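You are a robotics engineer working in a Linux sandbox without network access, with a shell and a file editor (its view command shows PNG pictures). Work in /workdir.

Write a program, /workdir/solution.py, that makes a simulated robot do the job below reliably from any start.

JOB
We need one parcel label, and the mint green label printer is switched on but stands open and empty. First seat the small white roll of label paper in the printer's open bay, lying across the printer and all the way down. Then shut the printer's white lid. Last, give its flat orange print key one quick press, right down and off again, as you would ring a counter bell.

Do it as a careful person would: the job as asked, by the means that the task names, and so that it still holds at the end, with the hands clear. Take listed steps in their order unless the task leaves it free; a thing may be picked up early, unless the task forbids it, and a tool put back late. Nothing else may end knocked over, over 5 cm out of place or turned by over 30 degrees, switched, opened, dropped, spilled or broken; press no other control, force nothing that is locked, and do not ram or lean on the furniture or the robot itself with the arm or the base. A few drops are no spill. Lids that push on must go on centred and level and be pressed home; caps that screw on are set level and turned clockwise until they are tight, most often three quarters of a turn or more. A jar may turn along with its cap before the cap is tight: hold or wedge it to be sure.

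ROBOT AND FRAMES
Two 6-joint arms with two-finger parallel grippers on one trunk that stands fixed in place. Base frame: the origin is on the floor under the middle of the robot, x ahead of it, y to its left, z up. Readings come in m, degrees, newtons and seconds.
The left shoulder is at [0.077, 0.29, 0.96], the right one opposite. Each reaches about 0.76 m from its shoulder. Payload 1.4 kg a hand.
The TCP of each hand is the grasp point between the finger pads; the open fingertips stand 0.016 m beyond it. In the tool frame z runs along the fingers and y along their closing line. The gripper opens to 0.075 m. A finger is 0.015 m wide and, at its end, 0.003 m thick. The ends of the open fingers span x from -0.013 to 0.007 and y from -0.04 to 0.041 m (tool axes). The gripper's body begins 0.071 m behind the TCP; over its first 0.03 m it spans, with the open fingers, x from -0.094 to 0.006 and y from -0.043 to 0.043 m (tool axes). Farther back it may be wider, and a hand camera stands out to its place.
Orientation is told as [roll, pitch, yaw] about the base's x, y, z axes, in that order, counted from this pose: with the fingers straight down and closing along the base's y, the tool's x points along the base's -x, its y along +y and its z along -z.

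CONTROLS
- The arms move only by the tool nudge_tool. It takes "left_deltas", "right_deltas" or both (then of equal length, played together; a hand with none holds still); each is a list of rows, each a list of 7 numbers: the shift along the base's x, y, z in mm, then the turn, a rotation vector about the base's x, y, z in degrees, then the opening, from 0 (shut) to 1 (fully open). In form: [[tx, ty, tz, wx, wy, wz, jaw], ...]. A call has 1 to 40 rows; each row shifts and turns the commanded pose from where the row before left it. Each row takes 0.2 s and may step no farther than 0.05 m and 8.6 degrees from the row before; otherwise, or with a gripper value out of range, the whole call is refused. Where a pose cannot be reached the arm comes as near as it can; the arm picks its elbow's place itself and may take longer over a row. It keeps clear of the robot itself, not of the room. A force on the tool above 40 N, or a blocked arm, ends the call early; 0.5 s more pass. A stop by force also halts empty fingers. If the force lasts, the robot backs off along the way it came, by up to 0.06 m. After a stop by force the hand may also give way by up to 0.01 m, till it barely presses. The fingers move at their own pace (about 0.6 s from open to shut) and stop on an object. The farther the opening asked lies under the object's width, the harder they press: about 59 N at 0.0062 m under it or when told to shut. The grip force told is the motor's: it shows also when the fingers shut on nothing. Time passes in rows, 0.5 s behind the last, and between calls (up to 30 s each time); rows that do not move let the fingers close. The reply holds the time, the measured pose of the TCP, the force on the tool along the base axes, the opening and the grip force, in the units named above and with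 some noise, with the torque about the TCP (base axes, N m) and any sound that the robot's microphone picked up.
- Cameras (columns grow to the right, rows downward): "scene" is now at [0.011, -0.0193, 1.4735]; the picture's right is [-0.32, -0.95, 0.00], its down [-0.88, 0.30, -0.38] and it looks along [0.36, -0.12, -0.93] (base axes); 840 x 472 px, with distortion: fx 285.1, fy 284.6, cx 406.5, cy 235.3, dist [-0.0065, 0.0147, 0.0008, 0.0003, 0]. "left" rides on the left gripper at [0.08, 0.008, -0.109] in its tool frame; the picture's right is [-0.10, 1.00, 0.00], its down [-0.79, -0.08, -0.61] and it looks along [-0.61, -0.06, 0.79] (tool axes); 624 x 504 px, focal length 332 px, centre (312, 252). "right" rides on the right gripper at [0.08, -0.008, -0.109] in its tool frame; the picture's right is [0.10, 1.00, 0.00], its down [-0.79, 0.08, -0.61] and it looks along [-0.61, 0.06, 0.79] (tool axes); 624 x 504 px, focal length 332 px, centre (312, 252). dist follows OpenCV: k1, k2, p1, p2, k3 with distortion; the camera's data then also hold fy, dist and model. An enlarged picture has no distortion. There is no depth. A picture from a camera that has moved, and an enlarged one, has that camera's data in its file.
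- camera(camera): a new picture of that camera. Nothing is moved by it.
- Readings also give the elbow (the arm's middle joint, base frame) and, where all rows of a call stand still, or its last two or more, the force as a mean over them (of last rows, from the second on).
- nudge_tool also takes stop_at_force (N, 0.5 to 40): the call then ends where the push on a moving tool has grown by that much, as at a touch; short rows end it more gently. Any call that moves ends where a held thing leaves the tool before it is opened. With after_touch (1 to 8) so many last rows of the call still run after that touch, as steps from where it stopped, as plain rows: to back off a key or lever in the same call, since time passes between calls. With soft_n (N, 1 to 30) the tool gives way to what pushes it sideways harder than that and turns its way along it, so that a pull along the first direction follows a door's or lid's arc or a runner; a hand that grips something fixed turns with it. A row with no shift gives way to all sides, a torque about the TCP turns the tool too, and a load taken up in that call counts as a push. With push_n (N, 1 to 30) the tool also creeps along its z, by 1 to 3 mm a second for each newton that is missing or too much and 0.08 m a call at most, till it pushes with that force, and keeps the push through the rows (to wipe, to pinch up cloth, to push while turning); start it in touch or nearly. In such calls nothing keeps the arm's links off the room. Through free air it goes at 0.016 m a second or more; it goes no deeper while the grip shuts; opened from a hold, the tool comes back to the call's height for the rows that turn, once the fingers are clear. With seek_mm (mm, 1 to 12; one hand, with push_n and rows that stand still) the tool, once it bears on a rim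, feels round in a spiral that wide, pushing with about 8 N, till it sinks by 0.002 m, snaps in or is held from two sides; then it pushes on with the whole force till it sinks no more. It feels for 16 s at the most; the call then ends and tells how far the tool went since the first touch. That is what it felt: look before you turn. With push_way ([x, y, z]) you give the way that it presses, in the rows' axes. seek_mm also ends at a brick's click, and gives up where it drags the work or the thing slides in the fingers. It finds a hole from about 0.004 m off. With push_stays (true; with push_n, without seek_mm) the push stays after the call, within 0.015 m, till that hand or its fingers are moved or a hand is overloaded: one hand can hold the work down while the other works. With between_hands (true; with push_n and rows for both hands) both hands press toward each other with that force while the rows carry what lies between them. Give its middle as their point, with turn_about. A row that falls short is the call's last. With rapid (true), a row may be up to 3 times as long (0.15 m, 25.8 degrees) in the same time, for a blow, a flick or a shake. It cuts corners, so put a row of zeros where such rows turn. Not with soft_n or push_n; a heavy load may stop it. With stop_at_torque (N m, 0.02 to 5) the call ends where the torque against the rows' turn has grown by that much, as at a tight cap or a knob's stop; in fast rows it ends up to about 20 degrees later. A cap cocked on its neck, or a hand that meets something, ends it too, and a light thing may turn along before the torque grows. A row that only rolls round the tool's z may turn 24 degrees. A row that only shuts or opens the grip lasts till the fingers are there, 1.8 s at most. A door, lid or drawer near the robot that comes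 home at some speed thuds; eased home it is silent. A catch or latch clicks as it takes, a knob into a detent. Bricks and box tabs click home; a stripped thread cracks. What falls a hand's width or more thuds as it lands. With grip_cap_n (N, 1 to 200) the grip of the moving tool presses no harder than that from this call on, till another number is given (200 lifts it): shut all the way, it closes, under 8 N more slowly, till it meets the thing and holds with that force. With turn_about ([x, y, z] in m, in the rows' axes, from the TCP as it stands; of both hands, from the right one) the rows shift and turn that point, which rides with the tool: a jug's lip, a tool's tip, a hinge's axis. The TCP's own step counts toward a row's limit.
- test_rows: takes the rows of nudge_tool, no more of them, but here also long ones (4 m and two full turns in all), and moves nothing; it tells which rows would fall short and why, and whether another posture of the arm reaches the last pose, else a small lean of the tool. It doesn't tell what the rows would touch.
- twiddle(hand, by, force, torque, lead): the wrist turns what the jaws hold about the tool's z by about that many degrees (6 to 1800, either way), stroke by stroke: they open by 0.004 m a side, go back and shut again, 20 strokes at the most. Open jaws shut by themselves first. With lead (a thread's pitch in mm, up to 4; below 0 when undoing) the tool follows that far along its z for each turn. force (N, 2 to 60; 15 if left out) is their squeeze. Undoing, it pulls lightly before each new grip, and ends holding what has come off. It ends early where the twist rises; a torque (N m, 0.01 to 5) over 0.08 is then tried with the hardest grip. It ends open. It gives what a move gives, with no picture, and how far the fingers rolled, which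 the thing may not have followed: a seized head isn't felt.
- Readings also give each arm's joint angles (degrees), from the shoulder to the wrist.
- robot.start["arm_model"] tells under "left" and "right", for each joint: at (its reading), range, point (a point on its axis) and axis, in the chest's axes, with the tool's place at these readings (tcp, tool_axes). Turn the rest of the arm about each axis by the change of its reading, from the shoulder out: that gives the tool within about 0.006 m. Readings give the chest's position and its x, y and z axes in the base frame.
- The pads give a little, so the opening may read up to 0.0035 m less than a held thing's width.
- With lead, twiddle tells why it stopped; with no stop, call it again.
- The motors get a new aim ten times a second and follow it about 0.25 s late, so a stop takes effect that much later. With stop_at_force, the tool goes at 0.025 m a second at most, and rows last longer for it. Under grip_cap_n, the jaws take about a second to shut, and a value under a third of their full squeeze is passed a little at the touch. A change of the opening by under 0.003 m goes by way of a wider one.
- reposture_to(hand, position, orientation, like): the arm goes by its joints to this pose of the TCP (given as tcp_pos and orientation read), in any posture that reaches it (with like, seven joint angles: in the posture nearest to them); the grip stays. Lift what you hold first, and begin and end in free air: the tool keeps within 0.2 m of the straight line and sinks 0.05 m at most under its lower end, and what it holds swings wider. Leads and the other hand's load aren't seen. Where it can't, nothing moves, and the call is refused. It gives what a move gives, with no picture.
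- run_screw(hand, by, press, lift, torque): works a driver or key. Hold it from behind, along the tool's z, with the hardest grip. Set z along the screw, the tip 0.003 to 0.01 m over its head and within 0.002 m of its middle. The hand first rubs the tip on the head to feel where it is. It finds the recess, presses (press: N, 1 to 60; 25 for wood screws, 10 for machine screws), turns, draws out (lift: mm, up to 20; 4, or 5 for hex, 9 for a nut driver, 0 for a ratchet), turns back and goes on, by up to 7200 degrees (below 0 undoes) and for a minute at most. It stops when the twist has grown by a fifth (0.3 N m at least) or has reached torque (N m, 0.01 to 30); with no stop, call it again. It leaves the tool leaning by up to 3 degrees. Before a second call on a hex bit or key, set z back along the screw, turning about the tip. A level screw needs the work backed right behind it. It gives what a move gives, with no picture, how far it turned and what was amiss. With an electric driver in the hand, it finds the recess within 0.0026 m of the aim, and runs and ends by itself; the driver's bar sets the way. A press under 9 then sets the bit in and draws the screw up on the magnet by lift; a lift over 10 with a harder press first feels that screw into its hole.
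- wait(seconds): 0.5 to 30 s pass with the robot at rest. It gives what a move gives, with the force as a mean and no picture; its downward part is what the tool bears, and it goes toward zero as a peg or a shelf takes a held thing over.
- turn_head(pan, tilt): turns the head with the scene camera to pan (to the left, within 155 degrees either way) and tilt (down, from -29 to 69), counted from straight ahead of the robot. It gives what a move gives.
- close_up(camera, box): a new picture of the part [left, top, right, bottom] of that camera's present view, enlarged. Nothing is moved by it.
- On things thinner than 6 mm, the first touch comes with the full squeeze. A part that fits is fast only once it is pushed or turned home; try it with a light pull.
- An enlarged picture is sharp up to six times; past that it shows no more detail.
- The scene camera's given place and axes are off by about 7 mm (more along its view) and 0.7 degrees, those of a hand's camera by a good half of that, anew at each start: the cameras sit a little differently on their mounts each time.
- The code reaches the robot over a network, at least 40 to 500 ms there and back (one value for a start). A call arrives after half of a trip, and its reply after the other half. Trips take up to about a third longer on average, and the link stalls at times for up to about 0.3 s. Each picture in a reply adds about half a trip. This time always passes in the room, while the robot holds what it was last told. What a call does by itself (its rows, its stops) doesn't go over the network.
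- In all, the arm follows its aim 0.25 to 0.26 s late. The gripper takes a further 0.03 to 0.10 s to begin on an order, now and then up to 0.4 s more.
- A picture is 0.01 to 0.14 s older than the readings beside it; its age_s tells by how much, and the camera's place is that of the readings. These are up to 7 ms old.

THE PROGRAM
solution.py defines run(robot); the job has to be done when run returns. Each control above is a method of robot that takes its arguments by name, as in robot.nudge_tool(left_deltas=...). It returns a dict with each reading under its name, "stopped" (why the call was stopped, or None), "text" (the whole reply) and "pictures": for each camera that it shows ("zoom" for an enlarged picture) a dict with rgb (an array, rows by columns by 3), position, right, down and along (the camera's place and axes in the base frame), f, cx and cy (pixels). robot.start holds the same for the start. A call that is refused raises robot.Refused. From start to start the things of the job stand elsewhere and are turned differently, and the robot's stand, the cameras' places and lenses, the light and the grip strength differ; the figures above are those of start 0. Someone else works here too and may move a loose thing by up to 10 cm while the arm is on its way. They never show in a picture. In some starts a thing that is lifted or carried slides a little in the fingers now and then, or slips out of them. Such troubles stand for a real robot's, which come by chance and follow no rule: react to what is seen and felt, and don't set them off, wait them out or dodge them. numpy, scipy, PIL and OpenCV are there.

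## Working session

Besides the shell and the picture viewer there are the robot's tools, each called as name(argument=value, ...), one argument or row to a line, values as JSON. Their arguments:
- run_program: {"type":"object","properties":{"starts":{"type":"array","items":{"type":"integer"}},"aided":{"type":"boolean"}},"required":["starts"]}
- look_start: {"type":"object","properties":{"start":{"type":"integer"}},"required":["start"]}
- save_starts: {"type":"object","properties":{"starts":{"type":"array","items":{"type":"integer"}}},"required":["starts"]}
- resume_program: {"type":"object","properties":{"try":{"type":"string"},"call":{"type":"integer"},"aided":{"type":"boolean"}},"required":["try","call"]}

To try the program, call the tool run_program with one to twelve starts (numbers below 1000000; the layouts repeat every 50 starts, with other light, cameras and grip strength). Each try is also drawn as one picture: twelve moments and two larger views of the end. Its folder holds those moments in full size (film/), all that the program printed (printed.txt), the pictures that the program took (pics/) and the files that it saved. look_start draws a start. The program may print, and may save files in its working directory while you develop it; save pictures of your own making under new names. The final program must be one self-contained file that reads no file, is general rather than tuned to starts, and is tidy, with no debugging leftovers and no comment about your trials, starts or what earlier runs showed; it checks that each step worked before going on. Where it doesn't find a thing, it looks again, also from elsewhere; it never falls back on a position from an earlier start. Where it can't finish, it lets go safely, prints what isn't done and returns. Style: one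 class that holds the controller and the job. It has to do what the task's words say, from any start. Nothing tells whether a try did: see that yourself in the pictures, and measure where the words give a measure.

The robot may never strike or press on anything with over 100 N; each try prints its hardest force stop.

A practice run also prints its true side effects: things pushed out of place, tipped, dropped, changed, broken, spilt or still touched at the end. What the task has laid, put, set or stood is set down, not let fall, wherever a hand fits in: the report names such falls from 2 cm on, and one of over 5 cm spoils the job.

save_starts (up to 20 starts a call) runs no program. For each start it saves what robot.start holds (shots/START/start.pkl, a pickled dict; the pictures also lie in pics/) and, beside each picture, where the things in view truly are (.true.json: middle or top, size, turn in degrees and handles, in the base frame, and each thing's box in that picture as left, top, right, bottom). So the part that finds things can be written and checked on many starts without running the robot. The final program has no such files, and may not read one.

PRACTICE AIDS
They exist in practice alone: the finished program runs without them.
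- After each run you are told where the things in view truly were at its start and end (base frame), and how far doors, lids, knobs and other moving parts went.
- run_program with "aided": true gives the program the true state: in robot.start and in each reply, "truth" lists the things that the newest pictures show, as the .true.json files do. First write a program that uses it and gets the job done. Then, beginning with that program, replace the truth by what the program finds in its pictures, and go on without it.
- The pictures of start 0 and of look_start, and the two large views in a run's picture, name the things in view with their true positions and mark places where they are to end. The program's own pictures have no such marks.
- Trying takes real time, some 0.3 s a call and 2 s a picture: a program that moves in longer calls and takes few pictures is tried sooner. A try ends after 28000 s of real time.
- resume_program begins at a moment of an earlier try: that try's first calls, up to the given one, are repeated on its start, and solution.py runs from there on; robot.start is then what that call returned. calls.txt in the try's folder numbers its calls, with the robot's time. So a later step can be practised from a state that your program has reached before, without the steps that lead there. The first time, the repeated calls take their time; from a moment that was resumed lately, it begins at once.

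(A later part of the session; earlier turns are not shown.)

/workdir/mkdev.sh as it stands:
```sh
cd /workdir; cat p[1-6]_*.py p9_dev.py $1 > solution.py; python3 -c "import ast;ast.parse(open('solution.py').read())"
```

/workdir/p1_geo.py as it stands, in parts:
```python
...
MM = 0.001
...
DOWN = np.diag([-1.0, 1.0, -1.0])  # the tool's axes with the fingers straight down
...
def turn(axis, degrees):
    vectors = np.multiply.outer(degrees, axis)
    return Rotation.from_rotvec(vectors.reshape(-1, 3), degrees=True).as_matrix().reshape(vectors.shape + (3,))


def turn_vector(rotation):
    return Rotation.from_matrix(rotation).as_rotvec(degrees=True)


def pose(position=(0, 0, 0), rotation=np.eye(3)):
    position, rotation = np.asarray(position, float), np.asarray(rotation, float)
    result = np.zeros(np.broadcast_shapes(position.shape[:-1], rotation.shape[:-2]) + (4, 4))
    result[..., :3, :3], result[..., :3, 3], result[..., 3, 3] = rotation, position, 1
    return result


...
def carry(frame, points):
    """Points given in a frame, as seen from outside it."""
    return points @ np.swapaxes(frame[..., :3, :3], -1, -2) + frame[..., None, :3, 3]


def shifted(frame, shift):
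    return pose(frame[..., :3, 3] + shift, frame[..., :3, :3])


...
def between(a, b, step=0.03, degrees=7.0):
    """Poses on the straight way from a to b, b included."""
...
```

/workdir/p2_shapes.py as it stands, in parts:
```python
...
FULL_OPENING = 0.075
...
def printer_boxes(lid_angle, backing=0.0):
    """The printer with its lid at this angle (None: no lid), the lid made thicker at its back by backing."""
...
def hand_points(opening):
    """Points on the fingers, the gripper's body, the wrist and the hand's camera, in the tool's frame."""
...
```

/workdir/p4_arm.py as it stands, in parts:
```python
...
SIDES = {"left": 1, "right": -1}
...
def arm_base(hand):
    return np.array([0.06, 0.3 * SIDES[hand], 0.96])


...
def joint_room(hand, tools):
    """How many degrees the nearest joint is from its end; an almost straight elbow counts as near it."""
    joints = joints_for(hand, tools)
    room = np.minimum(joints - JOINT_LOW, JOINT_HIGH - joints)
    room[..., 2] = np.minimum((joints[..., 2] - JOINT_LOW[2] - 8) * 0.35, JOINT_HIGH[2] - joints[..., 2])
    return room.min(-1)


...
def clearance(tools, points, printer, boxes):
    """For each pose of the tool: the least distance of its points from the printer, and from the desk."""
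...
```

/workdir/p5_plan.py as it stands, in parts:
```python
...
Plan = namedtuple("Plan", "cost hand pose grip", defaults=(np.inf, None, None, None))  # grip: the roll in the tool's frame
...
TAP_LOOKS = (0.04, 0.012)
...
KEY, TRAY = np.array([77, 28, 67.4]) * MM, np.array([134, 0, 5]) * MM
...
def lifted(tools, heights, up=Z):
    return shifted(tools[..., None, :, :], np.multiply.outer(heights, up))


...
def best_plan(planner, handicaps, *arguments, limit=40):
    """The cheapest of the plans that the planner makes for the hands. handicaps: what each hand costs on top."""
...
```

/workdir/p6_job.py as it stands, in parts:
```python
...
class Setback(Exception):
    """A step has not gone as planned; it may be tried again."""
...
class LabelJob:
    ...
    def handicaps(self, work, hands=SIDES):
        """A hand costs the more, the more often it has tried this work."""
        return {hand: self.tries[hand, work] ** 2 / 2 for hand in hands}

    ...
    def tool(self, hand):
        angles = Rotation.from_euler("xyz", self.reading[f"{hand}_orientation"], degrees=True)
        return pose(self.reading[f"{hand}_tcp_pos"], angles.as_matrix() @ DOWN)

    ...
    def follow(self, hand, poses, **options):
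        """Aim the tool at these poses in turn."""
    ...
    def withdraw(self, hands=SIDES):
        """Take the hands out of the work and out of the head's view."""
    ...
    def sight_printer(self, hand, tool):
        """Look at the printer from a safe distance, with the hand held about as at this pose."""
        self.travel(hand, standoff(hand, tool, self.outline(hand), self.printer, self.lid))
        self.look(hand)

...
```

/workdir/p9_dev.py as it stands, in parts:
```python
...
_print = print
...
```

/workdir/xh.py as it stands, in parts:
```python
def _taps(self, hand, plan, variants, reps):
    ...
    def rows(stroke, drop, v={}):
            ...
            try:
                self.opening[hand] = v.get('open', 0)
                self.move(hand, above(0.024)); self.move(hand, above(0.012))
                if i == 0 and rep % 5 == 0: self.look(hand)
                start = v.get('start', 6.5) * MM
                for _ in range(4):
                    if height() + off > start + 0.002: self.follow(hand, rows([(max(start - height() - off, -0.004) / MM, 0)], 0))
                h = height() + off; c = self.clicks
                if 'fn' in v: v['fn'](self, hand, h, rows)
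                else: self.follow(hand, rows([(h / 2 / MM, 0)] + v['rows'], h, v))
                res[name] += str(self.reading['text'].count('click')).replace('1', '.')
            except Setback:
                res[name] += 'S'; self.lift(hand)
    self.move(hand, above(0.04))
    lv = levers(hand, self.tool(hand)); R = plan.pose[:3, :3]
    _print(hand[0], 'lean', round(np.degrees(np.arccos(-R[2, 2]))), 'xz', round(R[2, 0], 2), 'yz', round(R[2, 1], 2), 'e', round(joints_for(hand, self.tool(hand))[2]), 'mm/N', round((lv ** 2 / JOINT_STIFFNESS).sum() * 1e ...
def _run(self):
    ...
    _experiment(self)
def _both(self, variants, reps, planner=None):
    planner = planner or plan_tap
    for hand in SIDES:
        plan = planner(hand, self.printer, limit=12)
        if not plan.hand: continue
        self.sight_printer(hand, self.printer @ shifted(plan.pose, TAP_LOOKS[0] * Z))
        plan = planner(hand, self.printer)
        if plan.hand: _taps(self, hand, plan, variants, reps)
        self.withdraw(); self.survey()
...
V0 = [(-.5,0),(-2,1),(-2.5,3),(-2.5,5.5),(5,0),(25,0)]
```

run_program(
  starts=[111,102,105],
  aided=true,
)

```text
start 111: the program ran to its end; ended at 789 s after 621 calls; force stops 1, the hardest at 40 N; side effects: none; picture: runs/042_start111/film.png
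truly, at the start (base frame, m): thermal label roll middle [0.577, -0.201, 0.766], turned -107.0 degrees; printer roll bay top [0.582, 0.078, 0.762], turned 9.0 degrees; printer roll lid middle [0.574, 0.131, 0.846], turned to 105.0 degrees (shut 0.0, open 105.0); print key middle [0.622, 0.007, 0.813], slid to -0.0 (shut 0.0, open 0.002); printer power switch middle [0.58, 0.015, 0.813], slid to 0.012 (shut 0.0, open 0.012); label printer middle [0.591, 0.021, 0.779], turned 9.0 degrees
truly, at the end (base frame, m): thermal label roll middle [0.577, -0.201, 0.766], turned -107.0 degrees; printer roll bay top [0.582, 0.079, 0.762], turned 9.0 degrees; printer roll lid middle [0.582, 0.08, 0.802], turned to -0.0 degrees (shut 0.0, open 105.0); print key middle [0.622, 0.007, 0.814], slid to -0.0 (shut 0.0, open 0.002)
truly, parts that move: printer roll lid turns from 0 (shut) to 105 (open) degrees: 105 at the start, -0 to 105 on the way, -0 at the end; print key slides from 0 (shut) to 2 (open) mm: -0 at the start, -0 to 0.4 on the way, -0 at the end; printer power switch slides from 0 (shut) to 12 (open) mm: 12 at the start, 12 to 12 on the way, 12 at the end; wax warmer switch slides from 0 (shut) to 12 (open) mm: 0 at the start, 0 to 0 on the way, 0 at the end
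l lean 35 xz 0.15 yz 0.55 e 55 mm/N 9.1 V0 ............... along .......22...... drag ......2.2...... push ........2...2..
r lean 31 xz 0.15 yz -0.5 e 48 mm/N 8.9 V0 2.............. along ..2.........2.. drag .4....S..3..... push ......2...22..2

start 102: the program ran to its end; ended at 721 s after 590 calls; force stops 2, the hardest at 40 N; side effects: none; picture: runs/042_start102/film.png
truly, at the start (base frame, m): thermal label roll middle [0.566, -0.119, 0.766], turned 143.0 degrees; printer roll bay top [0.53, 0.044, 0.762], turned 107.0 degrees; printer roll lid middle [0.48, 0.028, 0.846], turned to 105.0 degrees (shut 0.0, open 105.0); print key middle [0.596, 0.093, 0.813], slid to -0.0 (shut 0.0, open 0.002); printer power switch middle [0.593, 0.05, 0.813], slid to 0.012 (shut 0.0, open 0.012); label printer middle [0.586, 0.061, 0.779], turned 107.0 degrees
truly, at the end (base frame, m): thermal label roll middle [0.566, -0.119, 0.766], turned 143.0 degrees; printer roll bay top [0.53, 0.043, 0.762], turned 107.0 degrees; printer roll lid middle [0.529, 0.043, 0.802], turned to -0.0 degrees (shut 0.0, open 105.0); print key middle [0.596, 0.092, 0.814], slid to -0.0 (shut 0.0, open 0.002)
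truly, parts that move: printer roll lid turns from 0 (shut) to 105 (open) degrees: 105 at the start, -0 to 105 on the way, -0 at the end; print key slides from 0 (shut) to 2 (open) mm: -0 at the start, -0 to 0.6 on the way, -0 at the end; printer power switch slides from 0 (shut) to 12 (open) mm: 12 at the start, 12 to 12 on the way, 12 at the end; wax warmer switch slides from 0 (shut) to 12 (open) mm: 0 at the start, 0 to 0 on the way, 0 at the end
l lean 26 xz 0.34 yz 0.27 e 61 mm/N 6.7 V0 ........2...... along .22............ drag ............... push ..2.....2......
r lean 37 xz 0.22 yz -0.57 e 55 mm/N 10.3 V0 .2.......S..... along 2..2.....2222.. drag 32..2.22..22... push ...3..2S2......

start 105: the program ran to its end; ended at 800 s after 600 calls; force stops 2, the hardest at 40 N; side effects: none; picture: runs/042_start105/film.png
truly, at the start (base frame, m): thermal label roll middle [0.548, -0.271, 0.766], turned 86.0 degrees; printer roll bay top [0.615, -0.003, 0.762], turned 6.0 degrees; printer roll lid middle [0.61, 0.049, 0.846], turned to 105.0 degrees (shut 0.0, open 105.0); print key middle [0.65, -0.077, 0.813], slid to -0.0 (shut 0.0, open 0.002); printer power switch middle [0.609, -0.066, 0.813], slid to 0.012 (shut 0.0, open 0.012); label printer middle [0.621, -0.061, 0.779], turned 6.0 degrees
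truly, at the end (base frame, m): thermal label roll middle [0.548, -0.271, 0.766], turned 86.0 degrees; printer roll bay top [0.615, -0.003, 0.762], turned 6.0 degrees; printer roll lid middle [0.615, -0.002, 0.802], turned to -0.0 degrees (shut 0.0, open 105.0); print key middle [0.651, -0.077, 0.814], slid to -0.0 (shut 0.0, open 0.002)
truly, parts that move: printer roll lid turns from 0 (shut) to 105 (open) degrees: 105 at the start, -0 to 105 on the way, -0 at the end; print key slides from 0 (shut) to 2 (open) mm: -0 at the start, -0 to 0.6 on the way, -0 at the end; printer power switch slides from 0 (shut) to 12 (open) mm: 12 at the start, 12 to 12 on the way, 12 at the end; wax warmer switch slides from 0 (shut) to 12 (open) mm: 0 at the start, 0 to 0 on the way, 0 at the end
l lean 49 xz 0.22 yz 0.72 e 50 mm/N 12.1 V0 .....2.2.222.2. along .....22...2..2. drag .22.....S22..2. push 2.2.2......2...
r lean 30 xz 0.15 yz 0.48 e 53 mm/N 8.8 V0 ..........2.... along 2..2........222 drag 2S.2....2...2.. push ..2............
```

```bash
cd /workdir; python3 - <<'EOF'
s=open('xh.py').read()
s=s.replace("def _both(self, variants, reps, planner=None):\n    planner = planner or plan_tap\n    for hand in SIDES:",
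"def _both(self, variants, reps, planner=None, which=None):\n    planner = planner or plan_tap\n    hands = sorted((h for h in SIDES if planner(h, self.printer, limit=12).hand), key=lambda h: planner(h, self.printer).cost)\n    for hand in (hands if which is None else [hands[which]]):")
s=s.replace("""                if 'fn' in v: v['fn'](self, hand, h, rows)
""","""                if 'cut' in v:
                    R = rows([(h / 2 / MM, 0)] + v['rows'], h, v); self.follow(hand, R[:v['cut'] + 1]); n = self.reading['text'].count('click')
                    self.follow(hand, R[-2:]); res[name] += str(n).replace('1', '.') + '+' * self.reading['text'].count('click'); continue
                if 'fn' in v: v['fn'](self, hand, h, rows)
""")
open('xh.py','w').write(s)
EOF
cat xh.py - > x5.py <<'EOF'
def _experiment(self):
    _both(self, {
     'slow': dict(rows=[(-.5,0),(-1.5,0),(-2.5,0),(-3,.3),(-3,.7),(-3,1.2),(-3,2),(-3,3),(-3,4.5),(5,0),(25,0)]),
     'deep0': dict(rows=[(-1,0),(-3.5,0),(-6,0),(-6,2.5),(-6,5),(5,0),(25,0)]),
     'cut2': dict(rows=V0, cut=2),
     'cut3': dict(rows=V0, cut=3),
     'cut4': dict(rows=V0, cut=4),
     'V0': dict(rows=V0),
    }, 24, which=-1)
EOF
sh mkdev.sh x5.py
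```

```text
(no output)
```

run_program(
  starts=[102,105],
  aided=true,
)

```text
start 102: the program ran to its end; ended at 895 s after 774 calls; force stops 0; side effects: none; picture: runs/043_start102/film.png
truly, at the start (base frame, m): thermal label roll middle [0.566, -0.119, 0.766], turned 143.0 degrees; printer roll bay top [0.53, 0.044, 0.762], turned 107.0 degrees; printer roll lid middle [0.48, 0.028, 0.846], turned to 105.0 degrees (shut 0.0, open 105.0); print key middle [0.596, 0.093, 0.813], slid to -0.0 (shut 0.0, open 0.002); printer power switch middle [0.593, 0.05, 0.813], slid to 0.012 (shut 0.0, open 0.012); label printer middle [0.586, 0.061, 0.779], turned 107.0 degrees
truly, at the end (base frame, m): thermal label roll middle [0.566, -0.119, 0.766], turned 143.0 degrees; printer roll bay top [0.53, 0.043, 0.762], turned 107.0 degrees; printer roll lid middle [0.529, 0.043, 0.802], turned to -0.0 degrees (shut 0.0, open 105.0); print key middle [0.596, 0.093, 0.814], slid to -0.0 (shut 0.0, open 0.002)
truly, parts that move: printer roll lid turns from 0 (shut) to 105 (open) degrees: 105 at the start, -0 to 105 on the way, -0 at the end; print key slides from 0 (shut) to 2 (open) mm: -0 at the start, -0 to 2.2 on the way, -0 at the end; printer power switch slides from 0 (shut) to 12 (open) mm: 12 at the start, 12 to 12 on the way, 12 at the end; wax warmer switch slides from 0 (shut) to 12 (open) mm: 0 at the start, 0 to 0 on the way, 0 at the end
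r lean 37 xz 0.22 yz -0.57 e 55 mm/N 10.5 slow .........22............. deep0 ...2.....2..2....22..... cut2 ...0.2.0....0...0....+.2. cut3 ......+.........+.......2. cut4 ...................2.... V0 ...................2....

start 105: the program ran to its end; ended at 1017 s after 828 calls; force stops 0; side effects: none; picture: runs/043_start105/film.png
truly, at the start (base frame, m): thermal label roll middle [0.548, -0.271, 0.766], turned 86.0 degrees; printer roll bay top [0.615, -0.003, 0.762], turned 6.0 degrees; printer roll lid middle [0.61, 0.049, 0.846], turned to 105.0 degrees (shut 0.0, open 105.0); print key middle [0.65, -0.077, 0.813], slid to -0.0 (shut 0.0, open 0.002); printer power switch middle [0.609, -0.066, 0.813], slid to 0.012 (shut 0.0, open 0.012); label printer middle [0.621, -0.061, 0.779], turned 6.0 degrees
truly, at the end (base frame, m): thermal label roll middle [0.548, -0.271, 0.766], turned 86.0 degrees; printer roll bay top [0.615, -0.003, 0.762], turned 6.0 degrees; printer roll lid middle [0.615, -0.002, 0.802], turned to -0.0 degrees (shut 0.0, open 105.0); print key middle [0.65, -0.077, 0.814], slid to -0.0 (shut 0.0, open 0.002)
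truly, parts that move: printer roll lid turns from 0 (shut) to 105 (open) degrees: 105 at the start, -0 to 105 on the way, -0 at the end; print key slides from 0 (shut) to 2 (open) mm: -0 at the start, -0 to 2.2 on the way, -0 at the end; printer power switch slides from 0 (shut) to 12 (open) mm: 12 at the start, 12 to 12 on the way, 12 at the end; wax warmer switch slides from 0 (shut) to 12 (open) mm: 0 at the start, 0 to 0 on the way, 0 at the end
l lean 48 xz 0.22 yz 0.72 e 50 mm/N 12.1 slow ................2....2.. deep0 ...........2......2...22 cut2 .........00.0....0.22000 cut3 .+....+.+....+.....+...+.+..+...+ cut4 ...........2..+....2...+.. V0 ........2.2.....232.2.2.
```

```bash
cd /workdir; cat >> xh.py <<'EOF'
def _posture(hand, printer, pitch, sideways, roll):
    out = carry(printer, KEY[None])[0] - arm_base(hand)
    rot = printer[:3, :3].T @ turn(Z, np.degrees(np.arctan2(out[1], out[0]))) @ turn(Y, -pitch) @ turn(X, sideways) @ turn(Z, roll) @ DOWN
    points = hand_points(0); ends = carry(pose(rotation=rot), points[points[:, 2] > 0.012])
    w = np.exp((ends[:, 2:].min() - ends[:, 2:]) / 0.001); tool = pose(KEY - (w * ends).sum(0) / w.sum(), rot)
    ok = joint_room(hand, printer @ lifted(tool, np.r_[-0.01, TAP_LOOKS])).min() > 3 and min(*clearance(tool, points[points[:, 2] < 0], pose(), printer_boxes(0))) > 0.004
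    return Plan(0, hand, tool) if ok else Plan()
def _scan(self, postures, variants, reps):
    hand = best_plan(plan_tap, self.handicaps('key'), self.printer).hand
    for p in postures:
        plan = _posture(hand, self.printer, *p)
        if not plan.hand: _print(p, 'no'); continue
        self.sight_printer(hand, self.printer @ shifted(plan.pose, TAP_LOOKS[0] * Z))
        plan = _posture(hand, self.printer, *p)
        if plan.hand: _print(p, end=' '); _taps(self, hand, plan, variants, reps)
    self.withdraw()
EOF
cat xh.py - > x5.py <<'EOF'
def _experiment(self):
    _scan(self, [(-12,0,0),(0,0,0),(10,0,0),(20,0,0),(32,0,0),(20,0,85),(8,0,85)], {
     'cut4': dict(rows=V0, cut=4),
     'V0': dict(rows=V0),
    }, 12)
EOF
sh mkdev.sh x5.py
```

```text
(no output)
```

run_program(
  starts=[108,116],
  aided=true,
)

```text
start 108: the program ran to its end; ended at 437 s after 392 calls; force stops 0; side effects: none; picture: runs/044_start108/film.png
truly, at the start (base frame, m): thermal label roll middle [0.358, -0.039, 0.766], turned -33.0 degrees; printer roll bay top [0.459, 0.142, 0.762], turned -141.0 degrees; printer roll lid middle [0.492, 0.101, 0.846], turned to 105.0 degrees (shut 0.0, open 105.0); print key middle [0.389, 0.185, 0.813], slid to -0.0 (shut 0.0, open 0.002); printer power switch middle [0.43, 0.198, 0.813], slid to 0.012 (shut 0.0, open 0.012); label printer middle [0.422, 0.188, 0.779], turned -141.0 degrees; index card middle [0.64, 0.39, 0.751], turned -87.0 degrees
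truly, at the end (base frame, m): thermal label roll middle [0.358, -0.039, 0.766], turned -33.0 degrees; printer roll bay top [0.459, 0.142, 0.762], turned -141.0 degrees; printer roll lid middle [0.46, 0.141, 0.802], turned to -0.0 degrees (shut 0.0, open 105.0); print key middle [0.389, 0.184, 0.814], slid to -0.0 (shut 0.0, open 0.002); printer power switch middle [0.43, 0.198, 0.813], slid to 0.012 (shut 0.0, open 0.012); label printer middle [0.423, 0.188, 0.779], turned -141.0 degrees
truly, parts that move: printer roll lid turns from 0 (shut) to 105 (open) degrees: 105 at the start, -0 to 105 on the way, -0 at the end; print key slides from 0 (shut) to 2 (open) mm: -0 at the start, -0 to 2.2 on the way, -0 at the end; printer power switch slides from 0 (shut) to 12 (open) mm: 12 at the start, 12 to 12 on the way, 12 at the end
(-12, 0, 0) no
(0, 0, 0) no
(10, 0, 0) no
(20, 0, 0) no
(32, 0, 0) r lean 34 xz -0.55 yz 0.03 e 45 mm/N 6.6 cut4 .....2...2.. V0 .........2..
(20, 0, 85) r lean 21 xz -0.06 yz -0.36 e 31 mm/N 6.3 cut4 .....22..... V0 ......2.....
(8, 0, 85) no

start 116: the program ran to its end; ended at 624 s after 532 calls; force stops 0; side effects: none; picture: runs/044_start116/film.png
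truly, at the start (base frame, m): thermal label roll middle [0.563, -0.182, 0.766], turned -177.0 degrees; printer roll bay top [0.5, -0.047, 0.762], turned -173.0 degrees; printer roll lid middle [0.507, -0.099, 0.846], turned to 105.0 degrees (shut 0.0, open 105.0); print key middle [0.462, 0.026, 0.813], slid to -0.0 (shut 0.0, open 0.002); printer power switch middle [0.504, 0.016, 0.813], slid to 0.012 (shut 0.0, open 0.012); label printer middle [0.493, 0.011, 0.779], turned -173.0 degrees
truly, at the end (base frame, m): thermal label roll middle [0.563, -0.182, 0.766], turned -177.0 degrees; printer roll bay top [0.5, -0.047, 0.762], turned -172.0 degrees; printer roll lid middle [0.5, -0.048, 0.802], turned to -0.0 degrees (shut 0.0, open 105.0); print key middle [0.462, 0.026, 0.814], slid to -0.0 (shut 0.0, open 0.002)
truly, parts that move: printer roll lid turns from 0 (shut) to 105 (open) degrees: 105 at the start, -0 to 105 on the way, -0 at the end; print key slides from 0 (shut) to 2 (open) mm: -0 at the start, -0 to 2.2 on the way, -0 at the end; printer power switch slides from 0 (shut) to 12 (open) mm: 12 at the start, 12 to 12 on the way, 12 at the end
(-12, 0, 0) no
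(0, 0, 0) no
(10, 0, 0) no
(20, 0, 0) r lean 18 xz -0.3 yz -0.04 e 55 mm/N 4.5 cut4 ............ V0 ............
(32, 0, 0) r lean 29 xz -0.49 yz -0.05 e 80 mm/N 5.5 cut4 ............ V0 ............
(20, 0, 85) r lean 18 xz 0.02 yz -0.3 e 77 mm/N 5.2 cut4 ............ V0 ............
(8, 0, 85) r lean 6 xz 0.03 yz -0.1 e 51 mm/N 4.3 cut4 ............ V0 ............
```

```bash
cd /workdir; sed -i "s/else: self.follow(hand, rows(\[(h \/ 2 \/ MM, 0)\] + v\['rows'\], h, v))/else: self.follow(hand, rows([(h \/ 2 \/ MM, 0)] * v.get('pre', 1) + v['rows'], h, v))/" xh.py; grep -c "'pre'" xh.py
cat xh.py - > x5.py <<'EOF'
def _experiment(self):
    _both(self, {
     'F1': dict(rows=[(-8,0),(15,0),(30,0)], pre=0),
     'F2': dict(rows=[(-14,0),(20,0),(35,0)], pre=0),
     'F3': dict(rows=[(-2,2),(10,-2),(25,0)], pre=0),
     'F4': dict(rows=[(-1,0),(-2,3),(10,-2),(25,0)]),
     'G1': dict(rows=V0[:4] + [(8,-3),(25,-1),(30,0)]),
     'G2': dict(rows=V0[:4] + [(-2.5,2),(1,0),(6,0),(14,0),(25,0)]),
    }, 24, which=-1)
EOF
sh mkdev.sh x5.py
```

```text
1
```

run_program(
  starts=[102,105],
  aided=true,
)

```text
start 102: the program ran to its end; ended at 808 s after 725 calls; force stops 5, the hardest at 40 N; side effects: none; picture: runs/045_start102/film.png
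truly, at the start (base frame, m): thermal label roll middle [0.566, -0.119, 0.766], turned 143.0 degrees; printer roll bay top [0.53, 0.044, 0.762], turned 107.0 degrees; printer roll lid middle [0.48, 0.028, 0.846], turned to 105.0 degrees (shut 0.0, open 105.0); print key middle [0.596, 0.093, 0.813], slid to -0.0 (shut 0.0, open 0.002); printer power switch middle [0.593, 0.05, 0.813], slid to 0.012 (shut 0.0, open 0.012); label printer middle [0.586, 0.061, 0.779], turned 107.0 degrees
truly, at the end (base frame, m): thermal label roll middle [0.566, -0.119, 0.766], turned 143.0 degrees; printer roll bay top [0.532, 0.043, 0.762], turned 106.0 degrees; printer roll lid middle [0.531, 0.042, 0.802], turned to -0.0 degrees (shut 0.0, open 105.0); print key middle [0.598, 0.091, 0.814], slid to -0.0 (shut 0.0, open 0.002)
truly, parts that move: printer roll lid turns from 0 (shut) to 105 (open) degrees: 105 at the start, -0 to 105 on the way, -0 at the end; print key slides from 0 (shut) to 2 (open) mm: -0 at the start, -0 to 0.9 on the way, -0 at the end; printer power switch slides from 0 (shut) to 12 (open) mm: 12 at the start, 12 to 12 on the way, 12 at the end; wax warmer switch slides from 0 (shut) to 12 (open) mm: 0 at the start, 0 to 0 on the way, 0 at the end
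r lean 37 xz 0.22 yz -0.57 e 55 mm/N 10.4 F1 0000..00.0..0........0.. F2 ..2..2........S..S.2...2 F3 ..2.22.22.22...224.S.2.2 F4 ...S2.........2...S....2 G1 22.......2...2.2........ G2 .......2...2......2....2

start 105: the program ran to its end; ended at 900 s after 747 calls; force stops 1, the hardest at 40 N; side effects: none; picture: runs/045_start105/film.png
truly, at the start (base frame, m): thermal label roll middle [0.548, -0.271, 0.766], turned 86.0 degrees; printer roll bay top [0.615, -0.003, 0.762], turned 6.0 degrees; printer roll lid middle [0.61, 0.049, 0.846], turned to 105.0 degrees (shut 0.0, open 105.0); print key middle [0.65, -0.077, 0.813], slid to -0.0 (shut 0.0, open 0.002); printer power switch middle [0.609, -0.066, 0.813], slid to 0.012 (shut 0.0, open 0.012); label printer middle [0.621, -0.061, 0.779], turned 6.0 degrees
truly, at the end (base frame, m): thermal label roll middle [0.548, -0.271, 0.766], turned 86.0 degrees; printer roll bay top [0.615, -0.003, 0.762], turned 6.0 degrees; printer roll lid middle [0.615, -0.002, 0.802], turned to -0.0 degrees (shut 0.0, open 105.0); print key middle [0.65, -0.077, 0.814], slid to -0.0 (shut 0.0, open 0.002)
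truly, parts that move: printer roll lid turns from 0 (shut) to 105 (open) degrees: 105 at the start, -0 to 105 on the way, -0 at the end; print key slides from 0 (shut) to 2 (open) mm: -0 at the start, -0 to 0.4 on the way, -0 at the end; printer power switch slides from 0 (shut) to 12 (open) mm: 12 at the start, 12 to 12 on the way, 12 at the end; wax warmer switch slides from 0 (shut) to 12 (open) mm: 0 at the start, 0 to 0 on the way, 0 at the end
l lean 49 xz 0.22 yz 0.72 e 49 mm/N 12.2 F1 00002.0..000000......... F2 ...0......0............. F3 2.2...2.......32....2..2 F4 S..222.22.2...2......... G1 ....................2... G2 ...................2....
```

```bash
cd /workdir; cat >> xh.py <<'EOF'
def _send(self, hand, poses, rapid=False):
    if not rapid: return self.follow(hand, poses)
    rows = []
    for corner in poses:
        for target in between(self.aim[hand], corner, 0.145, 25):
            shift, spin = target[:3, 3] - self.aim[hand][:3, 3], turn_vector(target[:3, :3] @ self.aim[hand][:3, :3].T)
            rows.append([*(shift / MM).tolist(), *spin.tolist(), float(self.opening[hand] / FULL_OPENING)]); self.aim[hand] = target
    self.reading = self.robot.nudge_tool(**{f"{hand}_deltas": rows}, rapid=True)
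    if self.reading["stopped"] or "out of reach" in self.reading["text"]:
        self.aim[hand] = self.tool(hand); raise Setback("stopped")
def _split(self, Ls, Rs, reps, which=-1):
    stat = {k: '' for k in [*Ls, *Rs]}; n = [0]
    def fn(self, hand, h, rows):
        i = n[0]; n[0] += 1
        L, R = list(Ls)[i % len(Ls)], list(Rs)[(i // len(Ls)) % len(Rs)]
        P = rows([(h / 2 / MM, 0)] + Ls[L] + Rs[R], h)
        for name, part in ((L, P[:len(Ls[L]) + 1]), (R, P[len(Ls[L]) + 1:])):
            try: _send(self, hand, part, name.endswith('r'))
            except Setback: stat[name] += 'S'; raise
            c = self.reading['text'].count('click'); stat[name] += '.' if c == (name == L) else str(c)
    _both(self, {'_': dict(fn=fn)}, reps, which=which)
    _print(*[f'{k} {len(v)}:{v.replace(".", "")}' for k, v in stat.items()])
EOF
sed -i "s/\*\[f'{k} {v}' for k, v in res.items()\])/*[f'{k} {len(v)}:{v.replace(\".\", \"\")}' for k, v in res.items() if k != '_'])/" xh.py
cat xh.py - > x5.py <<'EOF'
def _experiment(self):
    _split(self, {
     'L0': V0[:4],
     'L1': [(-.5,0),(-3,0),(-5,0),(-5,2.5),(-5,5)],
     'L2': [(-1,0),(-4,.2),(-4,.2),(-4,.2),(-4,2.5),(-4,5)],
     'L3': [(-.5,0),(-2,0),(-3,.2),(-3,.5),(-3,.8),(-3,1.2),(-3,1.6),(-3,2.2),(-3,3),(-3,5)],
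    }, {
     'R0': V0[4:],
     'R1': [(8,-3),(25,-1)],
     'R2': [(-2.5,2),(1,0),(6,0),(14,0),(25,0)],
     'R3r': [(15,-3),(25,-1)],
    }, 160)
EOF
sh mkdev.sh x5.py
```

```text
(no output)
```

run_program(
  starts=[102,105,111],
  aided=true,
)

```text
start 102: the program ran to its end; ended at 1142 s after 992 calls; force stops 3, the hardest at 40 N; side effects: none; picture: runs/046_start102/film.png
truly, at the start (base frame, m): thermal label roll middle [0.566, -0.119, 0.766], turned 143.0 degrees; printer roll bay top [0.53, 0.044, 0.762], turned 107.0 degrees; printer roll lid middle [0.48, 0.028, 0.846], turned to 105.0 degrees (shut 0.0, open 105.0); print key middle [0.596, 0.093, 0.813], slid to -0.0 (shut 0.0, open 0.002); printer power switch middle [0.593, 0.05, 0.813], slid to 0.012 (shut 0.0, open 0.012); label printer middle [0.586, 0.061, 0.779], turned 107.0 degrees
truly, at the end (base frame, m): thermal label roll middle [0.566, -0.119, 0.766], turned 143.0 degrees; printer roll bay top [0.531, 0.043, 0.762], turned 107.0 degrees; printer roll lid middle [0.529, 0.043, 0.802], turned to -0.0 degrees (shut 0.0, open 105.0); print key middle [0.596, 0.092, 0.814], slid to -0.0 (shut 0.0, open 0.002)
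truly, parts that move: printer roll lid turns from 0 (shut) to 105 (open) degrees: 105 at the start, -0 to 105 on the way, -0 at the end; print key slides from 0 (shut) to 2 (open) mm: -0 at the start, -0 to 2.2 on the way, -0 at the end; printer power switch slides from 0 (shut) to 12 (open) mm: 12 at the start, 12 to 12 on the way, 12 at the end; wax warmer switch slides from 0 (shut) to 12 (open) mm: 0 at the start, 0 to 0 on the way, 0 at the end
r lean 37 xz 0.22 yz -0.57 e 54 mm/N 10.5
L0 40:2S22 L1 40:22S2222222222 L2 40:232222222S222 L3 40:2222 R0 38: R1 40: R2 40:111111 R3r 39:

start 105: the program ran to its end; ended at 1283 s after 1029 calls; force stops 0; side effects: none; picture: runs/046_start105/film.png
truly, at the start (base frame, m): thermal label roll middle [0.548, -0.271, 0.766], turned 86.0 degrees; printer roll bay top [0.615, -0.003, 0.762], turned 6.0 degrees; printer roll lid middle [0.61, 0.049, 0.846], turned to 105.0 degrees (shut 0.0, open 105.0); print key middle [0.65, -0.077, 0.813], slid to -0.0 (shut 0.0, open 0.002); printer power switch middle [0.609, -0.066, 0.813], slid to 0.012 (shut 0.0, open 0.012); label printer middle [0.621, -0.061, 0.779], turned 6.0 degrees
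truly, at the end (base frame, m): thermal label roll middle [0.548, -0.271, 0.766], turned 86.0 degrees; printer roll bay top [0.615, -0.003, 0.762], turned 6.0 degrees; printer roll lid middle [0.615, -0.002, 0.802], turned to -0.0 degrees (shut 0.0, open 105.0); print key middle [0.65, -0.077, 0.814], slid to -0.0 (shut 0.0, open 0.002)
truly, parts that move: printer roll lid turns from 0 (shut) to 105 (open) degrees: 105 at the start, -0 to 105 on the way, -0 at the end; print key slides from 0 (shut) to 2 (open) mm: -0 at the start, -0 to 2.2 on the way, -0 at the end; printer power switch slides from 0 (shut) to 12 (open) mm: 12 at the start, 12 to 12 on the way, 12 at the end; wax warmer switch slides from 0 (shut) to 12 (open) mm: 0 at the start, 0 to 0 on the way, 0 at the end
l lean 48 xz 0.22 yz 0.72 e 50 mm/N 12.1
L0 40:2 L1 40:222 L2 40:222222 L3 40:22222 R0 40:111 R1 40: R2 40:112 R3r 40:1

start 111: the program ran to its end; ended at 1202 s after 1021 calls; force stops 4, the hardest at 40 N; side effects: none; picture: runs/046_start111/film.png
truly, at the start (base frame, m): thermal label roll middle [0.577, -0.201, 0.766], turned -107.0 degrees; printer roll bay top [0.582, 0.078, 0.762], turned 9.0 degrees; printer roll lid middle [0.574, 0.131, 0.846], turned to 105.0 degrees (shut 0.0, open 105.0); print key middle [0.622, 0.007, 0.813], slid to -0.0 (shut 0.0, open 0.002); printer power switch middle [0.58, 0.015, 0.813], slid to 0.012 (shut 0.0, open 0.012); label printer middle [0.591, 0.021, 0.779], turned 9.0 degrees
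truly, at the end (base frame, m): thermal label roll middle [0.577, -0.201, 0.766], turned -107.0 degrees; printer roll bay top [0.582, 0.079, 0.762], turned 9.0 degrees; printer roll lid middle [0.582, 0.08, 0.802], turned to -0.0 degrees (shut 0.0, open 105.0); print key middle [0.622, 0.008, 0.814], slid to -0.0 (shut 0.0, open 0.002)
truly, parts that move: printer roll lid turns from 0 (shut) to 105 (open) degrees: 105 at the start, -0 to 105 on the way, -0 at the end; print key slides from 0 (shut) to 2 (open) mm: -0 at the start, -0 to 2.2 on the way, -0 at the end; printer power switch slides from 0 (shut) to 12 (open) mm: 12 at the start, 12 to 12 on the way, 12 at the end; wax warmer switch slides from 0 (shut) to 12 (open) mm: 0 at the start, 0 to 0 on the way, 0 at the end
r lean 31 xz 0.15 yz -0.5 e 49 mm/N 8.9
L0 40:22222222 L1 40:22222S2 L2 40:2S22322SS L3 40:222322 R0 39: R1 39: R2 39: R3r 39:
```

```bash
cd /workdir; sed -i "s/'mm\/N', round((lv \*\* 2 \/ JOINT_STIFFNESS).sum() \* 1e3, 1),/'lev', np.round(lv[1:] * 1e3).astype(int),/" xh.py; echo "V1 = V0[:4] + [(8,-3),(25,-1)]" >> xh.py
cat xh.py - > x5.py <<'EOF'
def _experiment(self):
    _scan(self, [(40,0,0),(50,0,0),(62,0,0),(30,13,90),(30,-13,90),(44,13,90),(44,-13,90),(40,-9,45),(40,9,45)], {'V1': dict(rows=V1)}, 30)
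EOF
sh mkdev.sh x5.py
```

```text
(no output)
```

run_program(
  starts=[111,105],
  aided=true,
)

```text
start 111: the program ran to its end; ended at 1574 s after 1298 calls; force stops 1, the hardest at 40 N; side effects: none; picture: runs/047_start111/film.png
truly, at the start (base frame, m): thermal label roll middle [0.577, -0.201, 0.766], turned -107.0 degrees; printer roll bay top [0.582, 0.078, 0.762], turned 9.0 degrees; printer roll lid middle [0.574, 0.131, 0.846], turned to 105.0 degrees (shut 0.0, open 105.0); print key middle [0.622, 0.007, 0.813], slid to -0.0 (shut 0.0, open 0.002); printer power switch middle [0.58, 0.015, 0.813], slid to 0.012 (shut 0.0, open 0.012); label printer middle [0.591, 0.021, 0.779], turned 9.0 degrees
truly, at the end (base frame, m): thermal label roll middle [0.577, -0.201, 0.766], turned -107.0 degrees; printer roll bay top [0.582, 0.079, 0.762], turned 9.0 degrees; printer roll lid middle [0.582, 0.08, 0.802], turned to -0.0 degrees (shut 0.0, open 105.0); print key middle [0.622, 0.007, 0.814], slid to -0.0 (shut 0.0, open 0.002)
truly, parts that move: printer roll lid turns from 0 (shut) to 105 (open) degrees: 105 at the start, -0 to 105 on the way, -0 at the end; print key slides from 0 (shut) to 2 (open) mm: -0 at the start, -0 to 0.4 on the way, -0 at the end; printer power switch slides from 0 (shut) to 12 (open) mm: 12 at the start, 11.6 to 12 on the way, 11.6 at the end; wax warmer switch slides from 0 (shut) to 12 (open) mm: 0 at the start, 0 to 0 on the way, 0 at the end
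(40, 0, 0) l lean 42 xz -0.66 yz -0.07 e 32 lev [618 373 121  17  -4] V1 30:S22
(50, 0, 0) l lean 52 xz -0.79 yz -0.0 e 67 lev [622 411 168  -1   0] V1 30:222222222222222222222
(62, 0, 0) l lean 64 xz -0.9 yz -0.01 e 86 lev [620 425 206  -1   0] V1 30:000000000000000000000000000000
(30, 13, 90) l lean 35 xz -0.19 yz -0.55 e 40 lev [618 382 130   4 -23] V1 30:3222
(30, -13, 90) no
(44, 13, 90) l lean 48 xz -0.15 yz -0.73 e 74 lev [620 415 180   4 -31] V1 30:
(44, -13, 90) l lean 48 xz 0.15 yz -0.73 e 65 lev [611 388 149  77 -31] V1 30:222
(40, -9, 45) l lean 43 xz -0.4 yz -0.55 e 42 lev [617 379 127  53 -24] V1 30:2222
(40, 9, 45) l lean 43 xz -0.56 yz -0.4 e 52 lev [617 393 142   2 -17] V1 30:2

start 105: the program ran to its end; ended at 1522 s after 1182 calls; force stops 1, the hardest at 40 N; side effects: none; picture: runs/047_start105/film.png
truly, at the start (base frame, m): thermal label roll middle [0.548, -0.271, 0.766], turned 86.0 degrees; printer roll bay top [0.615, -0.003, 0.762], turned 6.0 degrees; printer roll lid middle [0.61, 0.049, 0.846], turned to 105.0 degrees (shut 0.0, open 105.0); print key middle [0.65, -0.077, 0.813], slid to -0.0 (shut 0.0, open 0.002); printer power switch middle [0.609, -0.066, 0.813], slid to 0.012 (shut 0.0, open 0.012); label printer middle [0.621, -0.061, 0.779], turned 6.0 degrees
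truly, at the end (base frame, m): thermal label roll middle [0.548, -0.271, 0.766], turned 86.0 degrees; printer roll bay top [0.614, -0.002, 0.762], turned 6.0 degrees; printer roll lid middle [0.614, -0.001, 0.802], turned to -0.0 degrees (shut 0.0, open 105.0); print key middle [0.65, -0.076, 0.814], slid to -0.0 (shut 0.0, open 0.002)
truly, parts that move: printer roll lid turns from 0 (shut) to 105 (open) degrees: 105 at the start, -0 to 105 on the way, -0 at the end; print key slides from 0 (shut) to 2 (open) mm: -0 at the start, -0 to 1.1 on the way, -0 at the end; printer power switch slides from 0 (shut) to 12 (open) mm: 12 at the start, 12 to 12 on the way, 12 at the end; wax warmer switch slides from 0 (shut) to 12 (open) mm: 0 at the start, 0 to 0 on the way, 0 at the end
(40, 0, 0) r lean 39 xz -0.63 yz 0.02 e 41 lev [618 384 132   0   0] V1 30:2222222222
(50, 0, 0) r lean 48 xz -0.75 yz 0.03 e 68 lev [615 411 167  -1   0] V1 30:22222222
(62, 0, 0) r lean 60 xz -0.87 yz 0.04 e 85 lev [618 430 205   3   0] V1 30:000000000000000000000000000000
(30, 13, 90) r lean 30 xz -0.21 yz -0.46 e 42 lev [615 382 130  -3  23] V1 30:222
(30, -13, 90) no
(44, 13, 90) r lean 43 xz -0.17 yz -0.66 e 76 lev [613 417 181  -4  31] V1 30:2
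(44, -13, 90) r lean 43 xz 0.16 yz -0.67 e 65 lev [604 388 146 -77  30] V1 30:
(40, -9, 45) r lean 40 xz -0.37 yz -0.52 e 41 lev [615 380 128 -55  25] V1 30:2S22
(40, 9, 45) r lean 39 xz -0.54 yz -0.32 e 48 lev [617 390 138  -4  16] V1 30:2222
```

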